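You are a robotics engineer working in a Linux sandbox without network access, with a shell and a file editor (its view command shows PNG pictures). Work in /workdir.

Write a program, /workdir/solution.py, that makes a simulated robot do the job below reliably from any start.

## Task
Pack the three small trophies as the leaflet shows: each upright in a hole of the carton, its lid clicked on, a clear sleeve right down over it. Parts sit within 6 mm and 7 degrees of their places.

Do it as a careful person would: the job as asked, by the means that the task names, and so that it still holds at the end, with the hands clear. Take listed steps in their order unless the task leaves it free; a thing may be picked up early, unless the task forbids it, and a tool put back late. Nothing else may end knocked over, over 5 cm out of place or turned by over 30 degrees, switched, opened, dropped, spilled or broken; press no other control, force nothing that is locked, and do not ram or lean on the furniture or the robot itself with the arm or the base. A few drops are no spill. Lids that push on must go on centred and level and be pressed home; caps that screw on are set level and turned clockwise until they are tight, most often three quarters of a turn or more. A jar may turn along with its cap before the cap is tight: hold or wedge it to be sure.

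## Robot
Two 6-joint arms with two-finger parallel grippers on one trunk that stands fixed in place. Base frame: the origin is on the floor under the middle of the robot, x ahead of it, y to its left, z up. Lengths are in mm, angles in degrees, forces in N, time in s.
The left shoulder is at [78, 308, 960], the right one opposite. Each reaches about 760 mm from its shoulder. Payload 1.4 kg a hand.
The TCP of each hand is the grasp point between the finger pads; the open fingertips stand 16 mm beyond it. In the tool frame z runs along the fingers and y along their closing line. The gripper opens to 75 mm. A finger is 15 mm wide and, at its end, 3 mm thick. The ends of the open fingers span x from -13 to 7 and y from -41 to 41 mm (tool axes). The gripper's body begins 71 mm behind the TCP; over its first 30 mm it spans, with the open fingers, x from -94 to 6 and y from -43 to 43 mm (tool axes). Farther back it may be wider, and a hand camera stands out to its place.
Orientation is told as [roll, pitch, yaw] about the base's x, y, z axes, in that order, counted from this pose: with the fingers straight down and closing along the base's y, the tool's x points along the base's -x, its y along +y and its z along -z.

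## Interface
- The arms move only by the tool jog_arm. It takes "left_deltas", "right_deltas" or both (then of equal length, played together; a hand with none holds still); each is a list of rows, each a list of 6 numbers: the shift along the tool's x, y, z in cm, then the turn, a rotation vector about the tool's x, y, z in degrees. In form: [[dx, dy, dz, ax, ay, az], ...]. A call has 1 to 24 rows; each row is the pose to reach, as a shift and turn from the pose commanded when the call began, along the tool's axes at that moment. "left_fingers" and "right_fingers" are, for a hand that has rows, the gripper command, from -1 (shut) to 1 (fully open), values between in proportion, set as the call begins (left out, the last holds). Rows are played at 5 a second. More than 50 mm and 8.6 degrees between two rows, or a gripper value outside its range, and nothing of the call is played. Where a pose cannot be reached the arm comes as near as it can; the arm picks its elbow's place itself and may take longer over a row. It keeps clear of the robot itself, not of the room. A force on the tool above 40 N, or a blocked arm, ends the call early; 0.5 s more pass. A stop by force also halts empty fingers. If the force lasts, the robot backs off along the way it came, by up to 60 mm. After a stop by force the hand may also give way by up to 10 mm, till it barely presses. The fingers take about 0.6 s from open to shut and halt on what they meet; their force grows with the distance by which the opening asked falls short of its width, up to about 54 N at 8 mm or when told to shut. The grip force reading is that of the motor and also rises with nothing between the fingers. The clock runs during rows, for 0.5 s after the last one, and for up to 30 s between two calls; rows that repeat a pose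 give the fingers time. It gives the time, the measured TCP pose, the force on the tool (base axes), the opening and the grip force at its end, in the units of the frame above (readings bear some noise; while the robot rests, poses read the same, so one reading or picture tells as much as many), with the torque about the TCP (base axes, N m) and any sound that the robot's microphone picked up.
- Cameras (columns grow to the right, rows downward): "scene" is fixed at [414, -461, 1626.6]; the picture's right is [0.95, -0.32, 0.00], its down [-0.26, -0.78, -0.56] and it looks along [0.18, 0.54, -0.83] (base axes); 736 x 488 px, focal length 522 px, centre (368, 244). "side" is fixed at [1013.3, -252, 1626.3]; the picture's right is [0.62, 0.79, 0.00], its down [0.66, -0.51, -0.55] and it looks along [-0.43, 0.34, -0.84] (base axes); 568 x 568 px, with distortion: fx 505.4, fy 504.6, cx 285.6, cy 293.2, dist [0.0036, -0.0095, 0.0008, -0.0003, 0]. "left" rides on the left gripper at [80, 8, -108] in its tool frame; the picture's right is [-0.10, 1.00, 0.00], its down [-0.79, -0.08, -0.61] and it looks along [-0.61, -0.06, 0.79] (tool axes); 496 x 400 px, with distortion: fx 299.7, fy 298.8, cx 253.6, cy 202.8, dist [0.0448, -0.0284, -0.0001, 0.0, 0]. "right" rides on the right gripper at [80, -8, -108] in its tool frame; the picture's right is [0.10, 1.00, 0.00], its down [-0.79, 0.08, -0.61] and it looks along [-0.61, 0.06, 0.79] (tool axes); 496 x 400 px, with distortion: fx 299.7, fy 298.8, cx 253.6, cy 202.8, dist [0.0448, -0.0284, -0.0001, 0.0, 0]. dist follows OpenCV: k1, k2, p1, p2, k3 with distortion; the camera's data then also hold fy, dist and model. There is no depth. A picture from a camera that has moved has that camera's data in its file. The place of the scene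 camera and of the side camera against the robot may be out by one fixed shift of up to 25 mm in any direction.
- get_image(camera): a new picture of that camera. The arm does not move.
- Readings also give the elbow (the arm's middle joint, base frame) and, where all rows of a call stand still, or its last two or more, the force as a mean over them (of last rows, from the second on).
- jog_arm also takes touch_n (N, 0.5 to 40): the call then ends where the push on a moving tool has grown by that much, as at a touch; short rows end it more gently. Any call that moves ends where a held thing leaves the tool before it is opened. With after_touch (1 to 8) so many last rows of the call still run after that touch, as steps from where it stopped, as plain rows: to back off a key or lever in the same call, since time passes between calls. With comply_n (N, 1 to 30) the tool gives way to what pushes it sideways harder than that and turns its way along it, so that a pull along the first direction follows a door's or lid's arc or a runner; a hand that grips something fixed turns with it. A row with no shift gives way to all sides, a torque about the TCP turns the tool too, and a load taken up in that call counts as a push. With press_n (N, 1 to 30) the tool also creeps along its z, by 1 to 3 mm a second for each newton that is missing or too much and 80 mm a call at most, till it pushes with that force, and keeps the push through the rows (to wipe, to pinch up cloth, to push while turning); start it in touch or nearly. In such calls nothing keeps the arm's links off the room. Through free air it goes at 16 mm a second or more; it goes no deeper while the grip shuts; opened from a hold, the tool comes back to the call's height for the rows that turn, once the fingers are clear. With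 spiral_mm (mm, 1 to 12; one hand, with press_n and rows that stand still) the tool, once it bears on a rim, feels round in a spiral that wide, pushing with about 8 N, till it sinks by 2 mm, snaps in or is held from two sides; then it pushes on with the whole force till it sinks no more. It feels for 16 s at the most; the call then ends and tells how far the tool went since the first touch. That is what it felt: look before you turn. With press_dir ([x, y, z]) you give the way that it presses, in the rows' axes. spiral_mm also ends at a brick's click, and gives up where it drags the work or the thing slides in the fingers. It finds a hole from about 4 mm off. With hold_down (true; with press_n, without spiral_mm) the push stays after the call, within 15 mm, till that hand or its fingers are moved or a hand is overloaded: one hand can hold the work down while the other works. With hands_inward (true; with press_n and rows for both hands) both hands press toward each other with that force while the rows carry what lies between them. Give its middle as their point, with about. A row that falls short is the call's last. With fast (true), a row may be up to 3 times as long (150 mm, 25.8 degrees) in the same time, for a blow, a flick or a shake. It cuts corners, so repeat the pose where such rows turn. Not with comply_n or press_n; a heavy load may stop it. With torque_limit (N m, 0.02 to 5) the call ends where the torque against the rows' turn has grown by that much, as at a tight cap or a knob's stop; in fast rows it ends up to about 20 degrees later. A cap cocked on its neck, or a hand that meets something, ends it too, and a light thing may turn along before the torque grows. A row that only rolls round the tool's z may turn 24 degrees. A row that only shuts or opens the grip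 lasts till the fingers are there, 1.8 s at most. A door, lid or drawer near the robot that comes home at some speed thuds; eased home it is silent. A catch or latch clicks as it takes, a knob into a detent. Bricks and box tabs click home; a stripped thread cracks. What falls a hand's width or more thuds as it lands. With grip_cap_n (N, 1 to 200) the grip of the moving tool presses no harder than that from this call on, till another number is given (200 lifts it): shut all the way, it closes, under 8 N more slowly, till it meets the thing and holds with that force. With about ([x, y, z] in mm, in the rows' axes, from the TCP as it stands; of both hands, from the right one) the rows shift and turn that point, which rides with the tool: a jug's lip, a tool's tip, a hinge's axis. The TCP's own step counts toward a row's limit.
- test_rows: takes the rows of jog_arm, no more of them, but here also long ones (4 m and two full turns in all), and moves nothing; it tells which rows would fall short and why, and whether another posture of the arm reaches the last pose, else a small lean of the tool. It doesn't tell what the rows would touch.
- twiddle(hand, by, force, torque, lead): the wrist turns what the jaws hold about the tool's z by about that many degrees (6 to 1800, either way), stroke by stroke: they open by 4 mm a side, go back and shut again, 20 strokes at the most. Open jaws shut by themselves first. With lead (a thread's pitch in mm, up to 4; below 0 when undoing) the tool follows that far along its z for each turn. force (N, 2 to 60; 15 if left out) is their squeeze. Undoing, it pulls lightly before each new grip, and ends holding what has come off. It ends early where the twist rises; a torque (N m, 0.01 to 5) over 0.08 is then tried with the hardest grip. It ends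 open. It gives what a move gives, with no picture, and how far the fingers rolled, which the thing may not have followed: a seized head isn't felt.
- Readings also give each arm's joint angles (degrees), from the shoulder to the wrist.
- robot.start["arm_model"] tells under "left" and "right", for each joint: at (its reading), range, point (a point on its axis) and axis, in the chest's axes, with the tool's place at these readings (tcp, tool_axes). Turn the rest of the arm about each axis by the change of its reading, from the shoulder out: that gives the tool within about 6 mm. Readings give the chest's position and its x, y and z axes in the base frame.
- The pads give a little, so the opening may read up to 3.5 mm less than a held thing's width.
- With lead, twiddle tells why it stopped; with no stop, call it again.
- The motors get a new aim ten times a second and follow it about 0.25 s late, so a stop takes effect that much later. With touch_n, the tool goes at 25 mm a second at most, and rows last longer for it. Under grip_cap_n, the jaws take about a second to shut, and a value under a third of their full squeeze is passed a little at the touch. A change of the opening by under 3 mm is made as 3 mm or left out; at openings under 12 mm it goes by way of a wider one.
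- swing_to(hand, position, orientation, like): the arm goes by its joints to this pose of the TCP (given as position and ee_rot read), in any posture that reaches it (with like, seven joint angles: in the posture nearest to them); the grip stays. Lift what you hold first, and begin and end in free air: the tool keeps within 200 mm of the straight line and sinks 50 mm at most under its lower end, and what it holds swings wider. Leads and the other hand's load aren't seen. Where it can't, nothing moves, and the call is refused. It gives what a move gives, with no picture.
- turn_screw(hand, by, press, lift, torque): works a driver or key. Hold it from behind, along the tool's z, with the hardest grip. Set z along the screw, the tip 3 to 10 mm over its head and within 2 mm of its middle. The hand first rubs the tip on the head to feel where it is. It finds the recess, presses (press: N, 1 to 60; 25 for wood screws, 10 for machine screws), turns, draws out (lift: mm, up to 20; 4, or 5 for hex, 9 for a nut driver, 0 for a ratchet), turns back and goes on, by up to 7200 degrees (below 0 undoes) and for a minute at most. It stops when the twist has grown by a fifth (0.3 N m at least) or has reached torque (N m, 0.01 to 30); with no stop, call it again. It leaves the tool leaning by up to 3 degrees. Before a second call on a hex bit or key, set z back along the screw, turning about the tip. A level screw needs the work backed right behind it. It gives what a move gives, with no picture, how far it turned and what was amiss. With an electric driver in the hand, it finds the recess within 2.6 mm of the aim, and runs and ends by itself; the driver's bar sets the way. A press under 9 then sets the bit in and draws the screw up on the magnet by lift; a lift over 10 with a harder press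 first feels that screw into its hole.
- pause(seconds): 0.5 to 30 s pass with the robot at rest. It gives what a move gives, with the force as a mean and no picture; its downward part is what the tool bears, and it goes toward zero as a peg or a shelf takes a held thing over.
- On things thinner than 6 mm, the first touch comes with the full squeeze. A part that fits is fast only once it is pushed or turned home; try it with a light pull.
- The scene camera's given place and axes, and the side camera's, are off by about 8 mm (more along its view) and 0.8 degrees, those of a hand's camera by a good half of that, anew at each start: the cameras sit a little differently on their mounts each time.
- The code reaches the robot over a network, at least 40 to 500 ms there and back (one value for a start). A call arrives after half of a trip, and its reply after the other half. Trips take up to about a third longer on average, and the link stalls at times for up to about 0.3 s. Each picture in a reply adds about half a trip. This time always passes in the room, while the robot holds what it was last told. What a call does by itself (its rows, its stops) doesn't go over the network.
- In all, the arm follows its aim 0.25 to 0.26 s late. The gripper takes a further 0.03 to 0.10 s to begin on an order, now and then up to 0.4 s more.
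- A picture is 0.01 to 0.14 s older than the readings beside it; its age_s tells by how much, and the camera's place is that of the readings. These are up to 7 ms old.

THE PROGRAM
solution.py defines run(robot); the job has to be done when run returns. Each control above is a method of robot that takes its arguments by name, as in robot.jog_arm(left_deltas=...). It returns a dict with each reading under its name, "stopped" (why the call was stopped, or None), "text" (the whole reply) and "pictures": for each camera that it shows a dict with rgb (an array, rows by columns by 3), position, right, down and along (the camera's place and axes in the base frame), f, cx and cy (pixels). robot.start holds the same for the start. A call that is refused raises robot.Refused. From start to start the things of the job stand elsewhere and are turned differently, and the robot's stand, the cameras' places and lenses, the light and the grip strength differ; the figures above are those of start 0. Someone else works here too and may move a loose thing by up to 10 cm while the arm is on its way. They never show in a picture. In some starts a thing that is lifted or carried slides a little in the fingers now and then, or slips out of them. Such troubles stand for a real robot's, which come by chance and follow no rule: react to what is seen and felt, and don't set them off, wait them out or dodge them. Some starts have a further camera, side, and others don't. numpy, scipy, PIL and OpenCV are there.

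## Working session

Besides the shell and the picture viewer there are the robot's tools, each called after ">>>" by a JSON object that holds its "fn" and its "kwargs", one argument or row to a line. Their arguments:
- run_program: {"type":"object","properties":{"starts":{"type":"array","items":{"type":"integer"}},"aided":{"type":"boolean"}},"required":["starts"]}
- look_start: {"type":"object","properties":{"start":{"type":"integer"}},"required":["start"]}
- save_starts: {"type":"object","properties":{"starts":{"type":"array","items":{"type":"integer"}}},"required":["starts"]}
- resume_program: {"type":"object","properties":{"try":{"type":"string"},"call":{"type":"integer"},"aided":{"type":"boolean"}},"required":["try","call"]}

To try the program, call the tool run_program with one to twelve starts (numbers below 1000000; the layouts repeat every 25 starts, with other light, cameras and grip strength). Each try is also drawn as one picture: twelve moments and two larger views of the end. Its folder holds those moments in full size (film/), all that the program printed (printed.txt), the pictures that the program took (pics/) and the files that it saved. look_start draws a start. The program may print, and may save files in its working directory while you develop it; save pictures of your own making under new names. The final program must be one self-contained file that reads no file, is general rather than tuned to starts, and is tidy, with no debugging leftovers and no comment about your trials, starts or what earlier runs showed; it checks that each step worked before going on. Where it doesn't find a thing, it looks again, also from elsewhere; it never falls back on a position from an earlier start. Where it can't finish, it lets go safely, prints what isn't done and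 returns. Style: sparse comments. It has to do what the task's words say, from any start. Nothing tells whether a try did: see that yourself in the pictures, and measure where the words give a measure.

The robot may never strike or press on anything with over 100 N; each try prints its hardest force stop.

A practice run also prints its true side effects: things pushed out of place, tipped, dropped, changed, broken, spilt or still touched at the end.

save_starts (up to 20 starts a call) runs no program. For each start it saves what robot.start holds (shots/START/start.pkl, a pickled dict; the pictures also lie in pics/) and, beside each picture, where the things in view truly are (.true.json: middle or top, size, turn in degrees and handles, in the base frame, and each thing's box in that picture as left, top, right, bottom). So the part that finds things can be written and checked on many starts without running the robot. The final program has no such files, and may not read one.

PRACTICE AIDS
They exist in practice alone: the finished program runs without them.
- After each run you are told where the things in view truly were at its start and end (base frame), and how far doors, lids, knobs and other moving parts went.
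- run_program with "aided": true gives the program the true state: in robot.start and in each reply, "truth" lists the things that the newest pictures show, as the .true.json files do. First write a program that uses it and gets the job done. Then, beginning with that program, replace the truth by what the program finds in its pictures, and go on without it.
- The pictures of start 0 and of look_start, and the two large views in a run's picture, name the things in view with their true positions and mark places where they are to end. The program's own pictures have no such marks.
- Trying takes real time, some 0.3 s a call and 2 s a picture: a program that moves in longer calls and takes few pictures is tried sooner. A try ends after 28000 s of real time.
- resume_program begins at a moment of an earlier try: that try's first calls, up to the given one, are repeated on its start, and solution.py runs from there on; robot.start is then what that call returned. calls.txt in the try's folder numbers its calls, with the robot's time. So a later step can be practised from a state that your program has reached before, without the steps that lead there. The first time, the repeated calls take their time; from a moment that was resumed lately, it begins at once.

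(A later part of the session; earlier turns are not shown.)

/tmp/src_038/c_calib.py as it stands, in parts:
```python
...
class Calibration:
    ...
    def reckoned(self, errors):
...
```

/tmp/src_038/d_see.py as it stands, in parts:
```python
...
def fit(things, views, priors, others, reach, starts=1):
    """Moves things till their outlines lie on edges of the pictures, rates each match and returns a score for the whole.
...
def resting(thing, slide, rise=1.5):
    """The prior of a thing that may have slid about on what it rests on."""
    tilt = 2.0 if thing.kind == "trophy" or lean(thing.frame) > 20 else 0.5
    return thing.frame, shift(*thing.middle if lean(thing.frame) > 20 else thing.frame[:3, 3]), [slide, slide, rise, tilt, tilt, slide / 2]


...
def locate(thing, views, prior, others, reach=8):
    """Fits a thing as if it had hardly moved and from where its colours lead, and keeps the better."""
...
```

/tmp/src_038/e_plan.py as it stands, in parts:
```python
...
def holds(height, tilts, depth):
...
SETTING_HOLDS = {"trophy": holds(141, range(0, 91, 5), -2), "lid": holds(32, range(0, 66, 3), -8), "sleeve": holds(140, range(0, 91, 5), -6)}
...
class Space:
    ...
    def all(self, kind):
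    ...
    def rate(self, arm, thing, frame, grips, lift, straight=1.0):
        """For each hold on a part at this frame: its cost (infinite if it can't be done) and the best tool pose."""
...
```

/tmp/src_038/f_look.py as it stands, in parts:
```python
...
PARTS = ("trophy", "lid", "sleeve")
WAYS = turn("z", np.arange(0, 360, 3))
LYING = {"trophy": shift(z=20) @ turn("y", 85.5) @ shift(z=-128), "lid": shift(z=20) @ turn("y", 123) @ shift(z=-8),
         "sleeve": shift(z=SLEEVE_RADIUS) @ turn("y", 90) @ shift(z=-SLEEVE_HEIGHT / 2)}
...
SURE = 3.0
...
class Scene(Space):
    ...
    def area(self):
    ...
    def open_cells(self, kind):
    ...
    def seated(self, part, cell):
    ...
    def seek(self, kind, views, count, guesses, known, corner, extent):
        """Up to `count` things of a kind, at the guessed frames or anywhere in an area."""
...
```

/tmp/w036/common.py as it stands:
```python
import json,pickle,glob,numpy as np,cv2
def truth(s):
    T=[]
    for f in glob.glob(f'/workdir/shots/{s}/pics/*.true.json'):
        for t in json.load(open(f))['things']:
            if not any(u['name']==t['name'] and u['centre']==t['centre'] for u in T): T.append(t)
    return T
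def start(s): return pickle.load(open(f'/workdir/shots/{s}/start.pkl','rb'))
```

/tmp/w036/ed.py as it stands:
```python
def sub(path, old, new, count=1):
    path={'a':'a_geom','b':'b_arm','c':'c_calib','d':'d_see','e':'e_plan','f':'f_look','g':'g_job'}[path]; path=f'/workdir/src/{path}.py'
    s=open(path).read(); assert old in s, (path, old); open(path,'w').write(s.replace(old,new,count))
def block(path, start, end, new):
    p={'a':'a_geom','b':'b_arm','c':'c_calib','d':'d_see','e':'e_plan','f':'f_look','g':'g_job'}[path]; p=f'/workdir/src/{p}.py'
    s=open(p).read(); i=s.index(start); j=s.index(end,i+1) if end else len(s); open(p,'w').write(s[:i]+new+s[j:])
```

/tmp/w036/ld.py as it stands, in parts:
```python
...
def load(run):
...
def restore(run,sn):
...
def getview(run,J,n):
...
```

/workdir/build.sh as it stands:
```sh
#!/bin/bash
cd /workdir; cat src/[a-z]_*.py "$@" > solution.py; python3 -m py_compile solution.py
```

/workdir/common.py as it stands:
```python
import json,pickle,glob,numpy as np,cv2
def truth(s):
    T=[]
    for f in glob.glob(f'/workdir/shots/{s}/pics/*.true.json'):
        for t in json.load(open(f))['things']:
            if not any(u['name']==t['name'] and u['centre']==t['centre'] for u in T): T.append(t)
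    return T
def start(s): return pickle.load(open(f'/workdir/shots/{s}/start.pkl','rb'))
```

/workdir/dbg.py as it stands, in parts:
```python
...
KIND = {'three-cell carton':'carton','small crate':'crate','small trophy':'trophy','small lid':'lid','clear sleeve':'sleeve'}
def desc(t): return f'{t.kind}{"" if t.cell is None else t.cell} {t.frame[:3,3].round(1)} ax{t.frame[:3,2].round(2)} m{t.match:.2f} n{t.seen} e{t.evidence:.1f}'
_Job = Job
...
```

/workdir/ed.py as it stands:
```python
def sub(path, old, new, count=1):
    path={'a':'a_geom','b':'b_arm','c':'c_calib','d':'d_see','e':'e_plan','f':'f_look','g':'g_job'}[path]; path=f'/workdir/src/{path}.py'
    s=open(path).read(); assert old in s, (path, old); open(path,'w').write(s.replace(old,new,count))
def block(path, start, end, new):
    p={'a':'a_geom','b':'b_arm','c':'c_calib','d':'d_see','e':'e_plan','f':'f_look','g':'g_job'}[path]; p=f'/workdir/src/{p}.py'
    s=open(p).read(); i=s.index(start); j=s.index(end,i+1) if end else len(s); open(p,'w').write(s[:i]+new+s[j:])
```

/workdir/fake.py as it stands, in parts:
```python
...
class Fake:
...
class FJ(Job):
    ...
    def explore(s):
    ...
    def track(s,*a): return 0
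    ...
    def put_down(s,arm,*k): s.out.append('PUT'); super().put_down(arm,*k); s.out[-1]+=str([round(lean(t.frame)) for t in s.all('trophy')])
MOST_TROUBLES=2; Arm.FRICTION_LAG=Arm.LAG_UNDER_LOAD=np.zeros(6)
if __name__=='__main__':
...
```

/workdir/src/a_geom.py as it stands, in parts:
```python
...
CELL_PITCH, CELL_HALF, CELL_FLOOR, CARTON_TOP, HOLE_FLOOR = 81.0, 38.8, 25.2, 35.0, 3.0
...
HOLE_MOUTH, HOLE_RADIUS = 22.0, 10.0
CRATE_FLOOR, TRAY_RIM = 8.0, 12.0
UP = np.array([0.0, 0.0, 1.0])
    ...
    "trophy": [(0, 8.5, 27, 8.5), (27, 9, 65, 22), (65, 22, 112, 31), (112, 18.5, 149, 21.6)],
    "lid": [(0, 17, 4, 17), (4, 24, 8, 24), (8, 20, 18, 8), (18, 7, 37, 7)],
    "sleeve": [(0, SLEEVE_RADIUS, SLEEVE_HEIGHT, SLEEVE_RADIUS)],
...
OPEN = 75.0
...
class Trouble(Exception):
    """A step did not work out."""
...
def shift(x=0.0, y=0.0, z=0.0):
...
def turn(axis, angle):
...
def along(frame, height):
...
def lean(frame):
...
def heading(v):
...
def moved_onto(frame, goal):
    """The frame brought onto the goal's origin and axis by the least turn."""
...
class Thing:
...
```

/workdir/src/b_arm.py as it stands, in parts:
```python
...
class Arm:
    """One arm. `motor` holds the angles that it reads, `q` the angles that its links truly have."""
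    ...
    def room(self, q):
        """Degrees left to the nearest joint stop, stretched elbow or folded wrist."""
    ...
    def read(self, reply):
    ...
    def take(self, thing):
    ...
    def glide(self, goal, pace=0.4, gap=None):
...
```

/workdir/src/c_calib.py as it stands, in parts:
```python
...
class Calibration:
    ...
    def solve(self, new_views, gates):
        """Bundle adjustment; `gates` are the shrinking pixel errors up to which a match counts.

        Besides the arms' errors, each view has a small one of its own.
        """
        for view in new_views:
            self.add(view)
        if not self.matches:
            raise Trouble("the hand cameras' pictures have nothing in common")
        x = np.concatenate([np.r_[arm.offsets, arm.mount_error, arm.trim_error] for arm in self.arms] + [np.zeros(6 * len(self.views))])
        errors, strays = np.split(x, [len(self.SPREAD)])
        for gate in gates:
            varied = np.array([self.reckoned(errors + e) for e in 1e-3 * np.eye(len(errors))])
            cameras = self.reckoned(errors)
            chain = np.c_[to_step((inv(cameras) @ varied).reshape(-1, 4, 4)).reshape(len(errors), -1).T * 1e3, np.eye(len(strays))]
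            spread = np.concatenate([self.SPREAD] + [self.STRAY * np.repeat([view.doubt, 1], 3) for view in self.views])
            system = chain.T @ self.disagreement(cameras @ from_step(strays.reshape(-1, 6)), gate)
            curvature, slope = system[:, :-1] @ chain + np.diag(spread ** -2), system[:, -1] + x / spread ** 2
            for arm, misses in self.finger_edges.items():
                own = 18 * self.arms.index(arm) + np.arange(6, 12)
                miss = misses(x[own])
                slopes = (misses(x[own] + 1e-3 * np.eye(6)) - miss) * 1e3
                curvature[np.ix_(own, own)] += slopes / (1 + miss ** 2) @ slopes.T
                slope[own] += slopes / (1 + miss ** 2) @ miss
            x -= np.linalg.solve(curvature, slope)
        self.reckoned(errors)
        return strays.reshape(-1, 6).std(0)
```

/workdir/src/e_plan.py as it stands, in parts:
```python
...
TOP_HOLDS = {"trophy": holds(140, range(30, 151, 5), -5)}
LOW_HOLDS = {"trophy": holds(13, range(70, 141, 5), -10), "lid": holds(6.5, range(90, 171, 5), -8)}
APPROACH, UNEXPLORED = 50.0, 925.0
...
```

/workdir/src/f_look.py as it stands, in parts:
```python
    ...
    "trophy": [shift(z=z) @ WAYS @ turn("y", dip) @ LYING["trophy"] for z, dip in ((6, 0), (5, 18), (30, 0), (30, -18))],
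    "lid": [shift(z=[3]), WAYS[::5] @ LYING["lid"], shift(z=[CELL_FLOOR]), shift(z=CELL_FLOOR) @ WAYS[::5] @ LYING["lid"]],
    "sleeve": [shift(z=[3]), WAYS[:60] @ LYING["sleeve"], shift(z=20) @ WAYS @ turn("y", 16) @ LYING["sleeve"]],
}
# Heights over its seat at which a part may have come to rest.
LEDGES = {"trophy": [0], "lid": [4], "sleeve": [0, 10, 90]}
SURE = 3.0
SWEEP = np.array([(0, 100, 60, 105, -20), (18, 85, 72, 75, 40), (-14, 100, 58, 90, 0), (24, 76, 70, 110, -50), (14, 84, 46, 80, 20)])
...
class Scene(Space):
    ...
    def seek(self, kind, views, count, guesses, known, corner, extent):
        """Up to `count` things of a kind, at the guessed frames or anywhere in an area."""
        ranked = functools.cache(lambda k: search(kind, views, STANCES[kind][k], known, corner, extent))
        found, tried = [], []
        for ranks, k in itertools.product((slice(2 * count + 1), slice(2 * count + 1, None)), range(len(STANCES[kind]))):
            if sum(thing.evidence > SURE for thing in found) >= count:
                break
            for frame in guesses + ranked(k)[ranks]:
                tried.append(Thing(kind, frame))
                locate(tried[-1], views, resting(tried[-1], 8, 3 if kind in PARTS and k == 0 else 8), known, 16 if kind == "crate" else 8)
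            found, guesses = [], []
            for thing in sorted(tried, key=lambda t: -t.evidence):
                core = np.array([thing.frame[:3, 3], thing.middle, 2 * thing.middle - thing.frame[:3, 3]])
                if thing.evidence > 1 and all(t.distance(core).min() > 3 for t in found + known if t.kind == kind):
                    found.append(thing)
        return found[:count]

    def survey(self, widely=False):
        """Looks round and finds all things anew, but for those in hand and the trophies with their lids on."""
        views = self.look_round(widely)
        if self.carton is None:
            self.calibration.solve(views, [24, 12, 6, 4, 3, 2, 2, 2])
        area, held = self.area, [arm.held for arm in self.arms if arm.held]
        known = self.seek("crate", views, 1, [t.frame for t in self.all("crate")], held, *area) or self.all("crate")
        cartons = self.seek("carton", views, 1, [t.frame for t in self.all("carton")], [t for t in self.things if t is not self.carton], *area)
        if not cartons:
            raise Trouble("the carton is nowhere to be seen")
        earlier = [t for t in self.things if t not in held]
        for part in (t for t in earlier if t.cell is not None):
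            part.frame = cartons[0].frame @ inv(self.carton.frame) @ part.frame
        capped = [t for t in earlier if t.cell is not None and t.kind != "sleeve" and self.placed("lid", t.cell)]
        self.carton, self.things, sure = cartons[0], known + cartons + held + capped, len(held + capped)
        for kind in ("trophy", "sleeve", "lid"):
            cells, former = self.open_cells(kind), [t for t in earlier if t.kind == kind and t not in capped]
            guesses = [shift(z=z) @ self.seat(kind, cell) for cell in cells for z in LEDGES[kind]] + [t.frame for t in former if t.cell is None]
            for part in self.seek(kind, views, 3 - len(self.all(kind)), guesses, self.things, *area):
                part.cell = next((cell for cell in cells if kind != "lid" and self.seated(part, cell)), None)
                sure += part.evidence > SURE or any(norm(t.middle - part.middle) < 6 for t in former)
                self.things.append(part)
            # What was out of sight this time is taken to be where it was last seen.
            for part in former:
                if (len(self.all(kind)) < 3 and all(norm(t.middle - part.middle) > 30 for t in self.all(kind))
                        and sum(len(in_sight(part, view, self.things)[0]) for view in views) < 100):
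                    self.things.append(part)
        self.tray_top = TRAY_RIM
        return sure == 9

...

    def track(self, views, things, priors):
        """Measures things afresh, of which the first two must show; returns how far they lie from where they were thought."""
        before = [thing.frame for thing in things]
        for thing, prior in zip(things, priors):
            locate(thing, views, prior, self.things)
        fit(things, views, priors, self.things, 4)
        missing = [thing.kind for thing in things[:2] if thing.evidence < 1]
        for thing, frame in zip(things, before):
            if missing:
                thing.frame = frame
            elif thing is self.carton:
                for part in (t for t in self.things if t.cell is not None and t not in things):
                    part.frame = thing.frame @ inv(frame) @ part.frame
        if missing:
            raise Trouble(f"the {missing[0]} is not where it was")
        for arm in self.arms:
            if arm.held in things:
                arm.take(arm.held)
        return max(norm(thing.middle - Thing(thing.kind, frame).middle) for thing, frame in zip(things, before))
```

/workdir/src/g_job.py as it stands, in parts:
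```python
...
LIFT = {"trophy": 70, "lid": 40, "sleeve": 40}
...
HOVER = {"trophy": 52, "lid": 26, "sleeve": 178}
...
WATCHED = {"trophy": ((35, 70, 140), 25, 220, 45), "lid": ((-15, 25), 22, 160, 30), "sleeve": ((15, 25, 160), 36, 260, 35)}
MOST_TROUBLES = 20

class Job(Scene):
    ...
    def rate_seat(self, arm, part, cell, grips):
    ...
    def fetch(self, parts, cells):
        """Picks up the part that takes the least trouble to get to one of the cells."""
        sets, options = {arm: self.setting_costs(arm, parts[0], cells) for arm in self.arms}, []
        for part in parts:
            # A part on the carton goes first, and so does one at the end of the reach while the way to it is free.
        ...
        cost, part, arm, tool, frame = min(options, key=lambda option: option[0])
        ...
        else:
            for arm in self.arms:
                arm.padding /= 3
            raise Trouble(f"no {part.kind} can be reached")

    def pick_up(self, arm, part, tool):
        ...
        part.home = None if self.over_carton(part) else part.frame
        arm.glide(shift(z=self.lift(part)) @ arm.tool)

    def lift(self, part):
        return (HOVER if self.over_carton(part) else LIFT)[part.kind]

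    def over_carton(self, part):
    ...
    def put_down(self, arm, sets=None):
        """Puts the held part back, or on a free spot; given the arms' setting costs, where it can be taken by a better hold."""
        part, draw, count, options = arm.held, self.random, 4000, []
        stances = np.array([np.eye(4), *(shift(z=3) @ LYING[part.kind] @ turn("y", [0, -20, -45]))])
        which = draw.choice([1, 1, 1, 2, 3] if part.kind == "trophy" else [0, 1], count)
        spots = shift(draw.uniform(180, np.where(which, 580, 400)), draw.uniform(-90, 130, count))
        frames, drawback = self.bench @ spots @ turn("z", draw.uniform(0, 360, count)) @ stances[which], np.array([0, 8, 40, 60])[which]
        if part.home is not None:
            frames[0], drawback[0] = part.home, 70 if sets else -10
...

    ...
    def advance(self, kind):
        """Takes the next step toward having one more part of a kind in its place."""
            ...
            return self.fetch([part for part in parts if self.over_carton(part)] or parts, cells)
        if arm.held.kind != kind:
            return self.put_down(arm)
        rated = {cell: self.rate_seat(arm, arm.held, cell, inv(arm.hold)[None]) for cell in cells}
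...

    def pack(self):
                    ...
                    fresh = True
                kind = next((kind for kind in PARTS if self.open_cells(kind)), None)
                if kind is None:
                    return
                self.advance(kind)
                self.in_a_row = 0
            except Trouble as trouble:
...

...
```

```bash
cd /workdir && cat > x.py <<'EOF'
from ed import *
sub('a','(4, 24, 8, 24), (8, 20, 18, 8)','(4, 22, 8, 22), (8, 20, 18, 8)')
sub('d','''    tilt = 2.0 if thing.kind == "trophy" or lean(thing.frame) > 20 else 0.5
    return thing.frame, shift(*thing.middle if lean(thing.frame) > 20 else thing.frame[:3, 3]), [slide, slide, rise, tilt, tilt, slide / 2]
''','''    upright = lean(thing.frame) < 6
    tilt = 2.0 if thing.kind == "trophy" else 0.5 if upright else 4.0
    return thing.frame, shift(*thing.frame[:3, 3] if upright else thing.middle), [slide, slide, rise, tilt, tilt, slide / 2]
''')
s=open('src/d_see.py').read().rstrip('\n')
open('src/d_see.py','w').write(s+'''


def slid(thing, views, prior, others):
    """The prior of a held thing that does not show well, moved if it has slid or swung far in the fingers."""
    expected, pivot, spread = prior
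    results = [(max(thing.evidence + 1, 2.5), expected)]
    for frame in (*expected @ shift(z=[-30, -20, -10, 10]), *pivot @ turn("y", [-30, -15, 15, 30]) @ inv(pivot) @ expected):
        locate(thing, views, (frame, pivot, spread), others)
        results.append((thing.evidence, thing.frame))
    return max(results, key=lambda result: result[0])[1], pivot, spread


''')
block('f','    def track(self','''        for arm in self.arms:
            if arm.held in things''','''    def track(self, views, things, priors):
        """Measures a part, its bearer and others afresh; returns how far they lie from where they were thought."""
        before, part = [thing.frame for thing in things], things[0]
        for thing, prior in zip(things, priors):
            locate(thing, views, prior, self.things)
        if part.evidence < SURE and any(arm.held is part for arm in self.arms):
            priors = [slid(part, views, priors[0], self.things), *priors[1:]]
            locate(part, views, priors[0], self.things)
        fit(things, views, priors, self.things, 4)
        missing = [thing.kind for thing in things[:2] if thing.evidence < 1 and (thing is part or thing.seen > 90)]
        for thing, frame in zip(things, before):
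            if missing or thing.evidence < 1:
                thing.frame = frame
            elif thing is self.carton:
                for packed in (t for t in self.things if t.cell is not None and t not in things):
                    packed.frame = thing.frame @ inv(frame) @ packed.frame
        if missing:
            raise Trouble(f"the {missing[0]} is not where it was")
''')
sub('f','''    "lid": [shift(z=[3]), WAYS[::5] @ LYING["lid"], shift(z=[CELL_FLOOR]), shift(z=CELL_FLOOR) @ WAYS[::5] @ LYING["lid"]],
''','''    "lid": [shift(z=[3]), WAYS[::5] @ LYING["lid"], shift(z=10) @ WAYS[::15] @ turn("y", 25),
            shift(z=[CELL_FLOOR]), shift(z=CELL_FLOOR) @ WAYS[::5] @ LYING["lid"]],
''')
sub('f','''# Heights over its seat at which a part may have come to rest.
LEDGES = {"trophy": [0], "lid": [4], "sleeve": [0, 10, 90]}
''','''# How a part may have come to rest over its seat: straight, then askew.
ASKEW = WAYS[::20] @ turn("y", 13)
PERCHES = {"trophy": [shift(z=[0]), []], "lid": [shift(z=[4]), shift(z=5) @ ASKEW],
           "sleeve": [shift(z=[0, 10, 90]), [*shift(z=86) @ ASKEW @ shift(z=-80), *shift(z=110) @ ASKEW @ shift(z=-25)]]}
''')
sub('f','''        """Up to `count` things of a kind, at the guessed frames or anywhere in an area."""''','''        """Up to `count` things of a kind, anywhere in an area or at guessed frames, which come in groups, the likelier first."""''')
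sub('f','''        found, tried = [], []
''','''        found, tried, guesses = [], [], iter(guesses)
''')
sub('f','for frame in guesses + ranked(k)[ranks]:','for frame in next(guesses, []) + ranked(k)[ranks]:')
sub('f','found, guesses = [], []\n','found = []\n')
sub('f','[t.frame for t in self.all("crate")], held','[[t.frame for t in self.all("crate")]], held')
sub('f','[t.frame for t in self.all("carton")], [t','[[t.frame for t in self.all("carton")]], [t')
sub('f','''            guesses = [shift(z=z) @ self.seat(kind, cell) for cell in cells for z in LEDGES[kind]] + [t.frame for t in former if t.cell is None]
            for part in self.seek(kind, views, 3 - len(self.all(kind)), guesses, self.things, *area):
                part.cell = next((cell for cell in cells if kind != "lid" and self.seated(part, cell)), None)
                sure += part.evidence > SURE or any(norm(t.middle - part.middle) < 6 for t in former)
                self.things.append(part)
''','''            guesses = [[self.seat(kind, cell) @ perch for cell in cells for perch in group] for group in PERCHES[kind]]
            guesses[0] += [t.frame for t in former if t.cell is None]
            for part in self.seek(kind, views, 3 - len(self.all(kind)), guesses, self.things, *area):
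                familiar = any(norm(t.middle - part.middle) < 8 for t in former)
                if familiar or part.evidence > LIKELY:
                    part.cell = next((cell for cell in cells if kind != "lid" and self.seated(part, cell)), None)
                    sure += familiar or part.evidence > SURE
                    self.things.append(part)
''')
sub('f','SURE = 3.0','LIKELY, SURE = 2.0, 3.0')
sub('g','''        arm.glide(shift(z=self.lift(part)) @ arm.tool)

    def lift(self, part):
        return (HOVER if self.over_carton(part) else LIFT)[part.kind]
''','''        if part.kind == "sleeve" and part.home is None and lean(part.frame) < 30:
            # A sleeve that hangs askew on a trophy would take it along.
            seat = min((self.seat("sleeve", cell) for cell in range(3)), key=lambda seat: norm(seat[:3, 3] - part.middle))
            arm.glide(moved_onto(part.frame, shift(z=(part.frame - seat)[2, 3] + 8) @ seat) @ inv(arm.hold), 0.2)
        arm.glide(shift(z=self.lift(part)) @ arm.tool)

    def lift(self, part):
        clear = HOVER[part.kind] + CELL_FLOOR - (part.frame - self.carton.frame)[2, 3]
        return max(LIFT[part.kind], clear * self.over_carton(part))
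''')
sub('e','"lid": holds(6.5, range(90, 171, 5), -8)','"lid": holds(6.5, range(60, 176, 5), -8)')
sub('g','''        stances = np.array([np.eye(4), *(shift(z=3) @ LYING[part.kind] @ turn("y", [0, -20, -45]))])
        which = draw.choice([1, 1, 1, 2, 3] if part.kind == "trophy" else [0, 1], count)
        spots = shift(draw.uniform(180, np.where(which, 580, 400)), draw.uniform(-90, 130, count))
        frames, drawback = self.bench @ spots @ turn("z", draw.uniform(0, 360, count)) @ stances[which], np.array([0, 8, 40, 60])[which]
''','''        stances, drawback = (np.repeat(column, count // len(column), 0) for column in SET_DOWN[part.kind])
''')
block('g','        part, draw, count, options = arm.held','        if part.home is not None','''        part, draw, count, options = arm.held, self.random, 4000, []
        stances, drawback = (np.take(column, range(count), 0, mode="wrap") for column in SET_DOWN[part.kind])
        spots = shift(draw.uniform(180, np.where(drawback < 8, 400, 580)), draw.uniform(-90, 130, count))
        frames = self.bench @ spots @ turn("z", draw.uniform(0, 360, count)) @ stances
''')
sub('g','MOST_TROUBLES = 20','''# Stances in which a part may be let go on the bench, and their drawbacks.
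SET_DOWN = {"trophy": (shift(z=3) @ LYING["trophy"] @ turn("y", [0, 0, 0, -20, -45]), [8, 8, 8, 40, 60]),
            "lid": (shift(z=[0, 8, 13]) @ turn("y", [0, 25, 45]), [0, 3, 6]),
            "sleeve": ([np.eye(4), shift(z=3) @ LYING["sleeve"]], [0, 8])}
MOST_TROUBLES = 20''')
sub('f','self.tray_top = TRAY_RIM\n','self.tray_top = min(TRAY_RIM, TRAY_FLOOR + self.arms[0].padding)\n')
sub('a','CRATE_FLOOR, TRAY_RIM = 8.0, 12.0','CRATE_FLOOR, TRAY_FLOOR, TRAY_RIM = 8.0, 3.0, 12.0')
sub('c','''        self.reckoned(errors)
        return strays.reshape(-1, 6).std(0)
''','''        self.reckoned(errors)
''')
EOF
PYTHONPATH=. python3 x.py; sed -i 's/^MOST_TROUBLES=2;/MOST_TROUBLES=4;/' fake.py; export OMP_NUM_THREADS=1; (timeout 550 python3 fdrop.py lid "range(0,40)" > /tmp/fd1.txt 2>&1 &) ; timeout 550 python3 fake.py "[0,1,2,6,22,34,35,42,52,62,63,64,77,87,97,10,20,23]" | sed 's/  */ /g' | cut -c1-260; cat /tmp/fd1.txt | sed 's/  */ /g;s/!no lid can be reached./!R/g' | cut -c1-160
```

```text
0 tL^-55>0 tL_85 tR^55>1 tL_85 tR^50>2 lL^57>2 lR^51>1 lR^54>0 sR^60>2 sR^70>0 sR^70>1(c3) 520s 32
1 tL^-75>0(w482) tL_85 tR^70>2 tL_85 tR^65>1 lL^42>2 lL^42>1 lL^30>0 sL^40>0 sR^80>1 sL^60>2(c3) 547s 39
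2 tL^-70>0(w451) tL_80 tR^80>2 tL_85 tR^90>1(c4) lL^42>2 lL^45>1 lL^36>0(w392) sL^45>0 sL^55>2 sL^65>1(c3) 546s 32
22 tL^-55>0(w446) tL_95 tR^65>2 tL_95 tR^45>1 lR^51>2 lR^54>1 sR^80 PUT[0, 0, 0] lR^54>0 sR^60>2 sR^70>0 sR^80>1(c3) 565s 27
34 tL^-70>0(w501) tL_85 tR^90>1 tL_85 tR^85>2 lL^42>1 lL^45>0 lL^33>2 sL^45>2 sL^50>0(w402) sL^60>1(c3) 550s 30
35 tL_95 tR^55>2 tL^-65 tR_-105 tL^65>0 tL^125 tR_-105 tL^70>1 lR^45>1 lR^54>0 lR^51>2 sR^50>2 sR^70>0 sR^55>1 595s 28
42 tL^-60>0(w477) tL_95 tR^50>2 tL^125 tR_-105 tL^60>1 lR^51>1 lR^51>0 lR^45>2 sR^50>2 sR^60>0 sR^65>1(c3) 561s 29
52 tL_80 tR^75>2 tL^-85 tR_-110 tL^-40>0(w358) tL_85 tR^90>1 lL^42>2 lL^45>1 lL^30>0 sL^45>0 sL^55>2 sL^65>1(c3)(w334) 583s 40
62 tL^-60>0 tL_85 tR^65>2 tL_85 tR^70>1 lL^48>1 lL^51>2 lL^51>0 sL^80>2 sL^60>0 sR^80>1(c2) 581s 31
64 tL^-60>0(w464) tL_85 tR^85>2 tL_85 tR^90>1 lL^45>1 lL^51>2 lL^54>0 sL^55>0 sL^65>2 !no sleeve can be reached. !no sleeve can be reached. sL^80>1(c3) 571s 32
77 tL_80 tR^80>2 tL^-85 tR_-110 tL^35>0 tL_85 tR^90>1(c4) lL^42>2 lL^45>1 lL^30>0 sL^45>0 sL^55>2 sL^65>1(c3) 588s 42
87 tL^-60>0 tL_85 tR^75>2 tL_85 tR^70>1 lL^48>1 lL^51>2 lL^51>0 sL^80>2 sL^60>0 sR^80>1(c2) 585s 39
10 tL^-55>0 tL_85 tR^35>2 tL_85 tR^25>1 lR^18>2 lR^36>1 lR^36>0 sR^35>2 sR^45>0 sR^40>1 510s 40
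20 tL^-55>0 tL_85 tR^35>2 tL_90 tR^25>1 lR^51>1 lR^30>2 lR^57>0 sR^45>2 sR^45>1 sR^55>0(c3) 530s 33
23 tL^-55>0 tL_85 tR^40>2 tL_85 tR^30>1 lR^51>1 lR^39>2 lL^54>0 sR^45>2 sR^55>0 sR^50>1 518s 36
0 [ 580. -120. 3.] lR_175 lL^60>1 4s
1 [322. 114. 0.] lL_-110 lR^60>1 4s
2 [316. 157. 0.] -110 !R !R !R !R !R FAIL 2s
3 [371. 52. 0.] lR_-85 lL^36>1 4s
4 [371. 115. 0.] lR_170 lL^63>1 5s
5 [373. 172. 0.] -56 !R !R !R !R !R FAIL 1s
7 [285. 8. 0.] lR_-140 lL^45>1 4s
8 [607. -83. 3.] lR_175 lL^60>1 4s
9 [297. 113. 0.] lR_-85 lL^27>1 4s
10 [442. 104. 0.] -24 !R !R !R !R !R FAIL 4s
12 [389. 158. 0.] lR_160 lL^45>1 4s
13 [414. -94. 0.] 179 !R !R !R !R !R FAIL 4s
14 [477. 98. 3.] -177 !R !R !R !R !R FAIL 1s
15 [169. 146. 0.] 83 !R !R !R !R !R FAIL 1s
16 [630. 175. 3.] 59 !R !R !R !R !R FAIL 3s
17 [ 459. -128. 3.] 59 !R !R !R !R !R FAIL 4s
18 [522. 79. 3.] -130 !R !R !R !R !R FAIL 1s
19 [ 183. -102. 0.] lL_-125 lR^42>1 4s
20 [389. 61. 0.] lR_125 lL^57>1 4s
21 [646. -65. 3.] -108 !R !R !R !R !R FAIL 1s
22 [487. -2. 3.] -171 !R !R !R !R !R FAIL 1s
23 [425. 82. 0.] -93 !R !R !R !R !R FAIL 3s
24 [175. 119. 0.] lL_140 lR^51>1 4s
25 [333. 114. 0.] lL_-80 lR^36>1 4s
26 [430. 133. 0.] lR_-95 lL^33>1 3s
27 [529. -47. 3.] 162 !R !R !R !R !R FAIL 2s
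28 [202. 98. 0.] 106 !R !R !R !R !R FAIL 2s
29 [622. -30. 3.] 98 !R !R !R !R !R FAIL 2s
30 [459. 101. 3.] -42 !R !R !R !R !R FAIL 1s
31 [505. -65. 3.] 37 !R !R !R !R !R FAIL 1s
32 [455. 153. 3.] -162 !R !R !R !R !R FAIL 2s
33 [ 554. -124. 3.] lR_125 lL^63>1 5s
34 [533. -75. 3.] 0 !R !R !R !R !R FAIL 2s
35 [ 335. -130. 0.] lR_-120 lL^60>1 4s
37 [298. 89. 0.] 111 !R !R !R !R !R FAIL 3s
38 [267. 128. 0.] lL_-90 lR^24>1 5s
39 [437. 173. 0.] !R lR_175 lL^63>1 5s
```

```bash
cd /workdir && cat > x.py <<'EOF'
from ed import *
sub('g','''                kind = next((kind for kind in PARTS if self.open_cells(kind)), None)
                if kind is None:
                    return
                self.advance(kind)
''','''                kinds = [kind for kind in PARTS if self.open_cells(kind)]
                if not kinds:
                    return
                # While a part cannot be had, the other cells are finished, which also makes room.
                in_hand = [arm.held.kind for arm in self.arms if arm.held and arm.held.kind in kinds]
                self.advance((in_hand or kinds)[-1 if self.in_a_row > 2 else 0])
''')
sub('g','''        if arm.held.kind != kind:
''','''        if arm.held.kind != kind or self.in_a_row == 3:
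''')
EOF
PYTHONPATH=. python3 x.py; cat > t.py <<'EOF'
__name__='x'
exec(open('fake.py').read())
n=64; rb=Fake(n); J=rb.job=FJ(rb); J.random=np.random.default_rng(n); J.out=[]; J.explore(); J.tray_top=12
for k in PARTS[:2]:
    for c,t in zip([0,2,1],J.all(k)): t.frame=J.seat(k,c); t.cell=c
print(J.carton.frame[:3,3],heading(J.carton.frame[:3,0]))
for h in (140,144,147):
  G=holds(h,range(0,91,5),-6); tl=np.r_[-90:91:5]
  for t in J.all('sleeve'):
    for a in J.arms:
        c,_=J.rate(a,t,t.frame,G,40); print(h,t.frame[:2,3].round(),a.side,norm((t.frame-a.base)[:2,3]).round(),tl[np.isfinite(c)])
G=SETTING_HOLDS['sleeve']
for c in range(3):
    for a in J.arms: print(c,a.side,tl[np.isfinite(J.rate_seat(a,t,c,G)[0])])
EOF
OMP_NUM_THREADS=1 python3 t.py | sed 's/  */ /g'
```

```text
[503. 278. 744.] -51.0
140 [643. 28.] left 643.0 [45 50 55 60 65 70 75 80 85 90]
140 [643. 28.] right 669.0 [55 60 65 70 75 80 85 90]
140 [724. 89.] left 697.0 [65 70 75 80]
140 [724. 89.] right 770.0 []
140 [806. 150.] left 761.0 []
140 [806. 150.] right 871.0 []
144 [643. 28.] left 643.0 [45 50 55 60 65 70 75 80 85 90]
144 [643. 28.] right 669.0 [55 60 65 70 75 80 85 90]
144 [724. 89.] left 697.0 [60 65 70 75 80]
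144 [724. 89.] right 770.0 []
144 [806. 150.] left 761.0 []
144 [806. 150.] right 871.0 []
147 [643. 28.] left 643.0 [50 55 60 65 70 75 80 85 90]
147 [643. 28.] right 669.0 [55 60 65 70 75 80 85 90]
147 [724. 89.] left 697.0 [60 65 70 75 80]
147 [724. 89.] right 770.0 []
147 [806. 150.] left 761.0 []
147 [806. 150.] right 871.0 []
0 left [-70 -65 -60 -55 -50 -45 -40 -35 -30 25 30 35 40 45 50 55 60 65 70 75 80 85]
0 right []
1 left [-70 -65 -60 -55 -50 -45 -40 -35 30 35 40 45 50 55 60 65 70 75 80 85]
1 right [85 90]
2 left [-70 -65 -60 -55 -50 -45 40 45 50 55 60 65 70 75 80 85 90]
2 right [80 85 90]
```

```bash
cd /workdir && cat > inj.py <<'EOF'
# ---- dev: let go of a carried part on purpose, to exercise the recovery
MOST_TROUBLES = 10
_send = Arm.send
PLAN = {}
def send(a, aims, gap=None, **o):
    if not PLAN:
        seed = int(abs(sum(a.robot.start['left_position']) * 1000 + np.sum(a.robot.start['pictures']['left']['rgb'][:20]))); R = np.random.default_rng(seed)
        PLAN.update(R=R, left={'trophy': R.integers(3, 150) if R.random() < 0.3 else 10**6, 'lid': R.integers(8, 55) if R.random() < 0.6 else 10**6, 'sleeve': R.integers(8, 70)}); print('PLAN', PLAN['left'])
    caller = [sys._getframe(i).f_code.co_name for i in (1, 2, 3)]
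    if a.held and caller[0] == 'follow' and (caller[1] == 'travel' or caller[2] in ('pick_up', 'lower')):
        k = PLAN['left'][a.held.kind]; PLAN['left'][a.held.kind] -= len(aims)
        if 0 < k <= len(aims):
            _send(a, aims[:max(k, 4)], gap, **o); thing, a.held = a.held, None
            print('== DROP', desc(thing)); _send(a, [a.aim] * 3, OPEN); a.held = thing
            return _send(a, [a.aim] * 3, 0)
    return _send(a, aims, gap, **o)
Arm.send = send
EOF
sed -i 's/^def desc(t)/def desc(t)/' dbg.py; OMP_NUM_THREADS=1 python3 sv2.py 038_start23 2>&1 | cut -c1-150 | head -14; ./build.sh dev.py dbg.py inj.py && rm -rf /tmp/src_039 && cp -r src /tmp/src_039 && echo ok
```

```text
Still running in the background as job /tmp/bash_jobs.1000/8a200929c7c4 (pid 6627).
```

```bash
cat /tmp/bash_jobs.1000/8a200929c7c4/stdout
```

```text
23.0 15v |t 8.0 6.7 5.9 0.2- -0.5- |l 11.0 8.7 4.9 1.1- 0.1- |s 7.1 6.4 5.9 0.2- -0.8-
23.1 11v |t 8.2L 7.1L 6.6 0.3- -0.1- |l 6.3 5.9 5.4 1.1- 0.1- |s 5.7 5.4 4.5 0.6- -0.3-
23.2 11v |t  |l  |s 6.0 4.8 2.5 1.3- 0.6-
23.3 11v |t  |l  |s 5.9 5.4 1.6- 1.3- 0.9-
23.4 11v |t  |l  |s 7.2 5.8 2.1- 1.8- 1.4-
23.5 11v |t  |l  |s 7.9 6.8 3.9 1.1- 0.8-
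23.6 11v |t  |l  |s 6.7 5.6 4.2 1.7- 1.0-
23.7 11v |t  |l  |s 7.8 7.1 1.6- 1.0- 0.9-
23.8 5v |t  |l  |s 5.6 5.5 1.4- 0.7- 0.2-
23.9 5v |t  |l  |s 3.9 3.7 1.1- 0.9- 0.6-L
23.10 5v |t  |l  |s 4.6 2.5 0.9- 0.9- 0.8-
23.11 11v |t  |l  |s 7.5 7.2 5.0 0.9- 0.8-
23.12 11v |t  |l  |s 7.9 7.0 2.3 2.0- 0.8-
23.13 11v |t  |l  |s 7.9 5.2 1.5- 1.1- 0.9-
ok
```

```bash
cd /workdir && cat sv.py | head -30; cat > t.py <<'EOF'
exec(open('ld.py').read())
from multiprocessing import Pool
run='038_start23'
def one(k):
    log,S=load(run); idx=[i for i,s in enumerate(S) if s['what']=='survey']; sn=S[idx[k]]; J=restore(run,S[idx[k]]); ns=[]
    for s in S[idx[k]+1:]:
        if s['what']!='view': break
        ns.append(s['n'])
    V=[getview(run,J,n) for n in ns]; known=[t for t in J.things if t.kind!='sleeve' or any(a.held is t for a in J.arms)]; seat=J.seat('sleeve',0); out=f'{k}: '; t0=time.time(); best=None
    for p in PERCHES['sleeve'][1][:6]:
        t=Thing('sleeve',seat@p); E=[]
        for it in range(3):
            locate(t,V,resting(t,8,8),known); E.append(round(float(t.evidence),1))
        out+=str(E)
        if best is None or t.evidence>best.evidence: best=t
    o=inv(seat)@best.frame
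    return out+f' {o[:3,3].round()} {o[:3,2].round(2)} {time.time()-t0:.0f}s'
print(*Pool(2).map(one,[2,3,4,7,8,12,13]),sep='\n')
EOF
OMP_NUM_THREADS=1 python3 t.py | sed 's/  */ /g;s/,//g'
```

```text
# sv.py runs : redo all logged surveys
exec(open('ld.py').read())
from multiprocessing import Pool
def redo(run,k):
    S=load(run)[1]; i=[i for i,s in enumerate(S) if s['what']=='survey'][k]; j=next((j for j in range(i+1,len(S)) if S[j]['what']!='view'),len(S))
    sn=dict(S[i]); sn['cal']=S[min(j,len(S)-1)].get('cal',sn['cal']); J=restore(run,sn); V=[getview(run,J,s['n']) for s in S[i+1:j]]
    J.look_round=lambda w:V; J.calibration.solve=lambda *a:0
    try: J.survey()
    except Trouble as e: print(e)
    return J,V
def one(run):
    out=[]
    for k in range(sum(s['what']=='survey' for s in load(run)[1])):
        J,V=redo(run,k); T=[(KIND.get(u['name']),np.array(u['centre'])) for v in V for u in v.truth or []]
        bad=lambda t:'' if t.seen==0 or not T or any(k==t.kind and norm(c-t.middle)<30 for k,c in T) else '!'
        out.append(f'{run[9:]}.{k} {len(V)}v '+' '.join(f'{t.kind[:2]}{t.evidence:.1f}{bad(t)}' if t.seen else t.kind[:2] for t in J.things[1:])+('' if len(J.things)==11 else ' MISSING'))
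    return out
if __name__=='__main__':
    runs=[os.path.basename(p) for a in sys.argv[1:] for p in sorted(glob.glob(f'runs/{a}*'))]
    print('\n'.join(sum(Pool(2).map(one,runs,1),[])))
2: [-0.7 -0.6 -0.8][0.9 0.8 1.0][-0.9 0.9 0.7][0.7 0.6 0.6][2.1 4.0 4.0][0.8 0.9 1.2] [ 7. 10. 8.] [-0.14 -0.19 0.97] 6s
3: [-0.7 -0.8 -0.6][-0.8 -0.7 -0.7][-0.9 -0.9 -1.0][-0.3 -0.4 -0.3][3.3 4.7 4.4][-0.0 1.1 2.5] [ 6. 11. 10.] [-0.16 -0.2 0.97] 8s
4: [0.1 -0.2 0.3][0.0 1.0 1.1][1.5 1.4 1.4][0.9 1.4 1.0][1.5 3.4 4.1][-0.1 0.1 1.5] [ 6. 9. 11.] [-0.15 -0.2 0.97] 6s
7: [-0.5 -0.5 -0.5][-0.4 -0.2 -0.1][-1.0 -0.7 -0.1][1.0 1.1 1.2][2.0 4.8 4.7][1.1 1.2 1.1] [ 5. 12. 10.] [-0.16 -0.21 0.96] 7s
8: [1.2 1.0 1.4][1.0 1.5 1.7][2.0 2.3 2.1][1.6 1.6 1.4][4.0 5.5 5.5][1.1 5.2 5.4] [ 8. 11. 10.] [-0.17 -0.21 0.96] 3s
12: [1.5 1.5 1.4][0.4 0.7 0.7][0.3 0.9 0.9][0.7 1.0 1.0][3.6 4.1 4.1][0.3 0.1 0.9] [ 6. 11. 12.] [-0.15 -0.2 0.97] 7s
13: [-0.7 -0.7 1.3][-0.3 -0.4 -0.4][1.0 0.7 0.7][0.4 0.4 0.4][2.8 4.0 4.1][0.4 0.3 0.2] [ 7. 11. 6.] [-0.16 -0.19 0.97] 7s
```

```bash
cd /workdir && cat > x.py <<'EOF'
from ed import *
sub('f','''                tried.append(Thing(kind, frame))
                locate(tried[-1], views, resting(tried[-1], 8, 3 if kind in PARTS and k == 0 else 8), known, 16 if kind == "crate" else 8)
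''','''                thing = Thing(kind, frame)
                tried.append(thing)
                for _ in range(3):
                    locate(thing, views, resting(thing, 8, 3 if kind in PARTS and k == 0 else 8), known, 16 if kind == "crate" else 8)
                    if not 1 < thing.evidence < SURE:
                        break
''')
EOF
PYTHONPATH=. python3 x.py; ./build.sh dev.py dbg.py inj.py && rm -rf /tmp/src_039 && cp -r src /tmp/src_039 && echo ok
```

```text
ok
```

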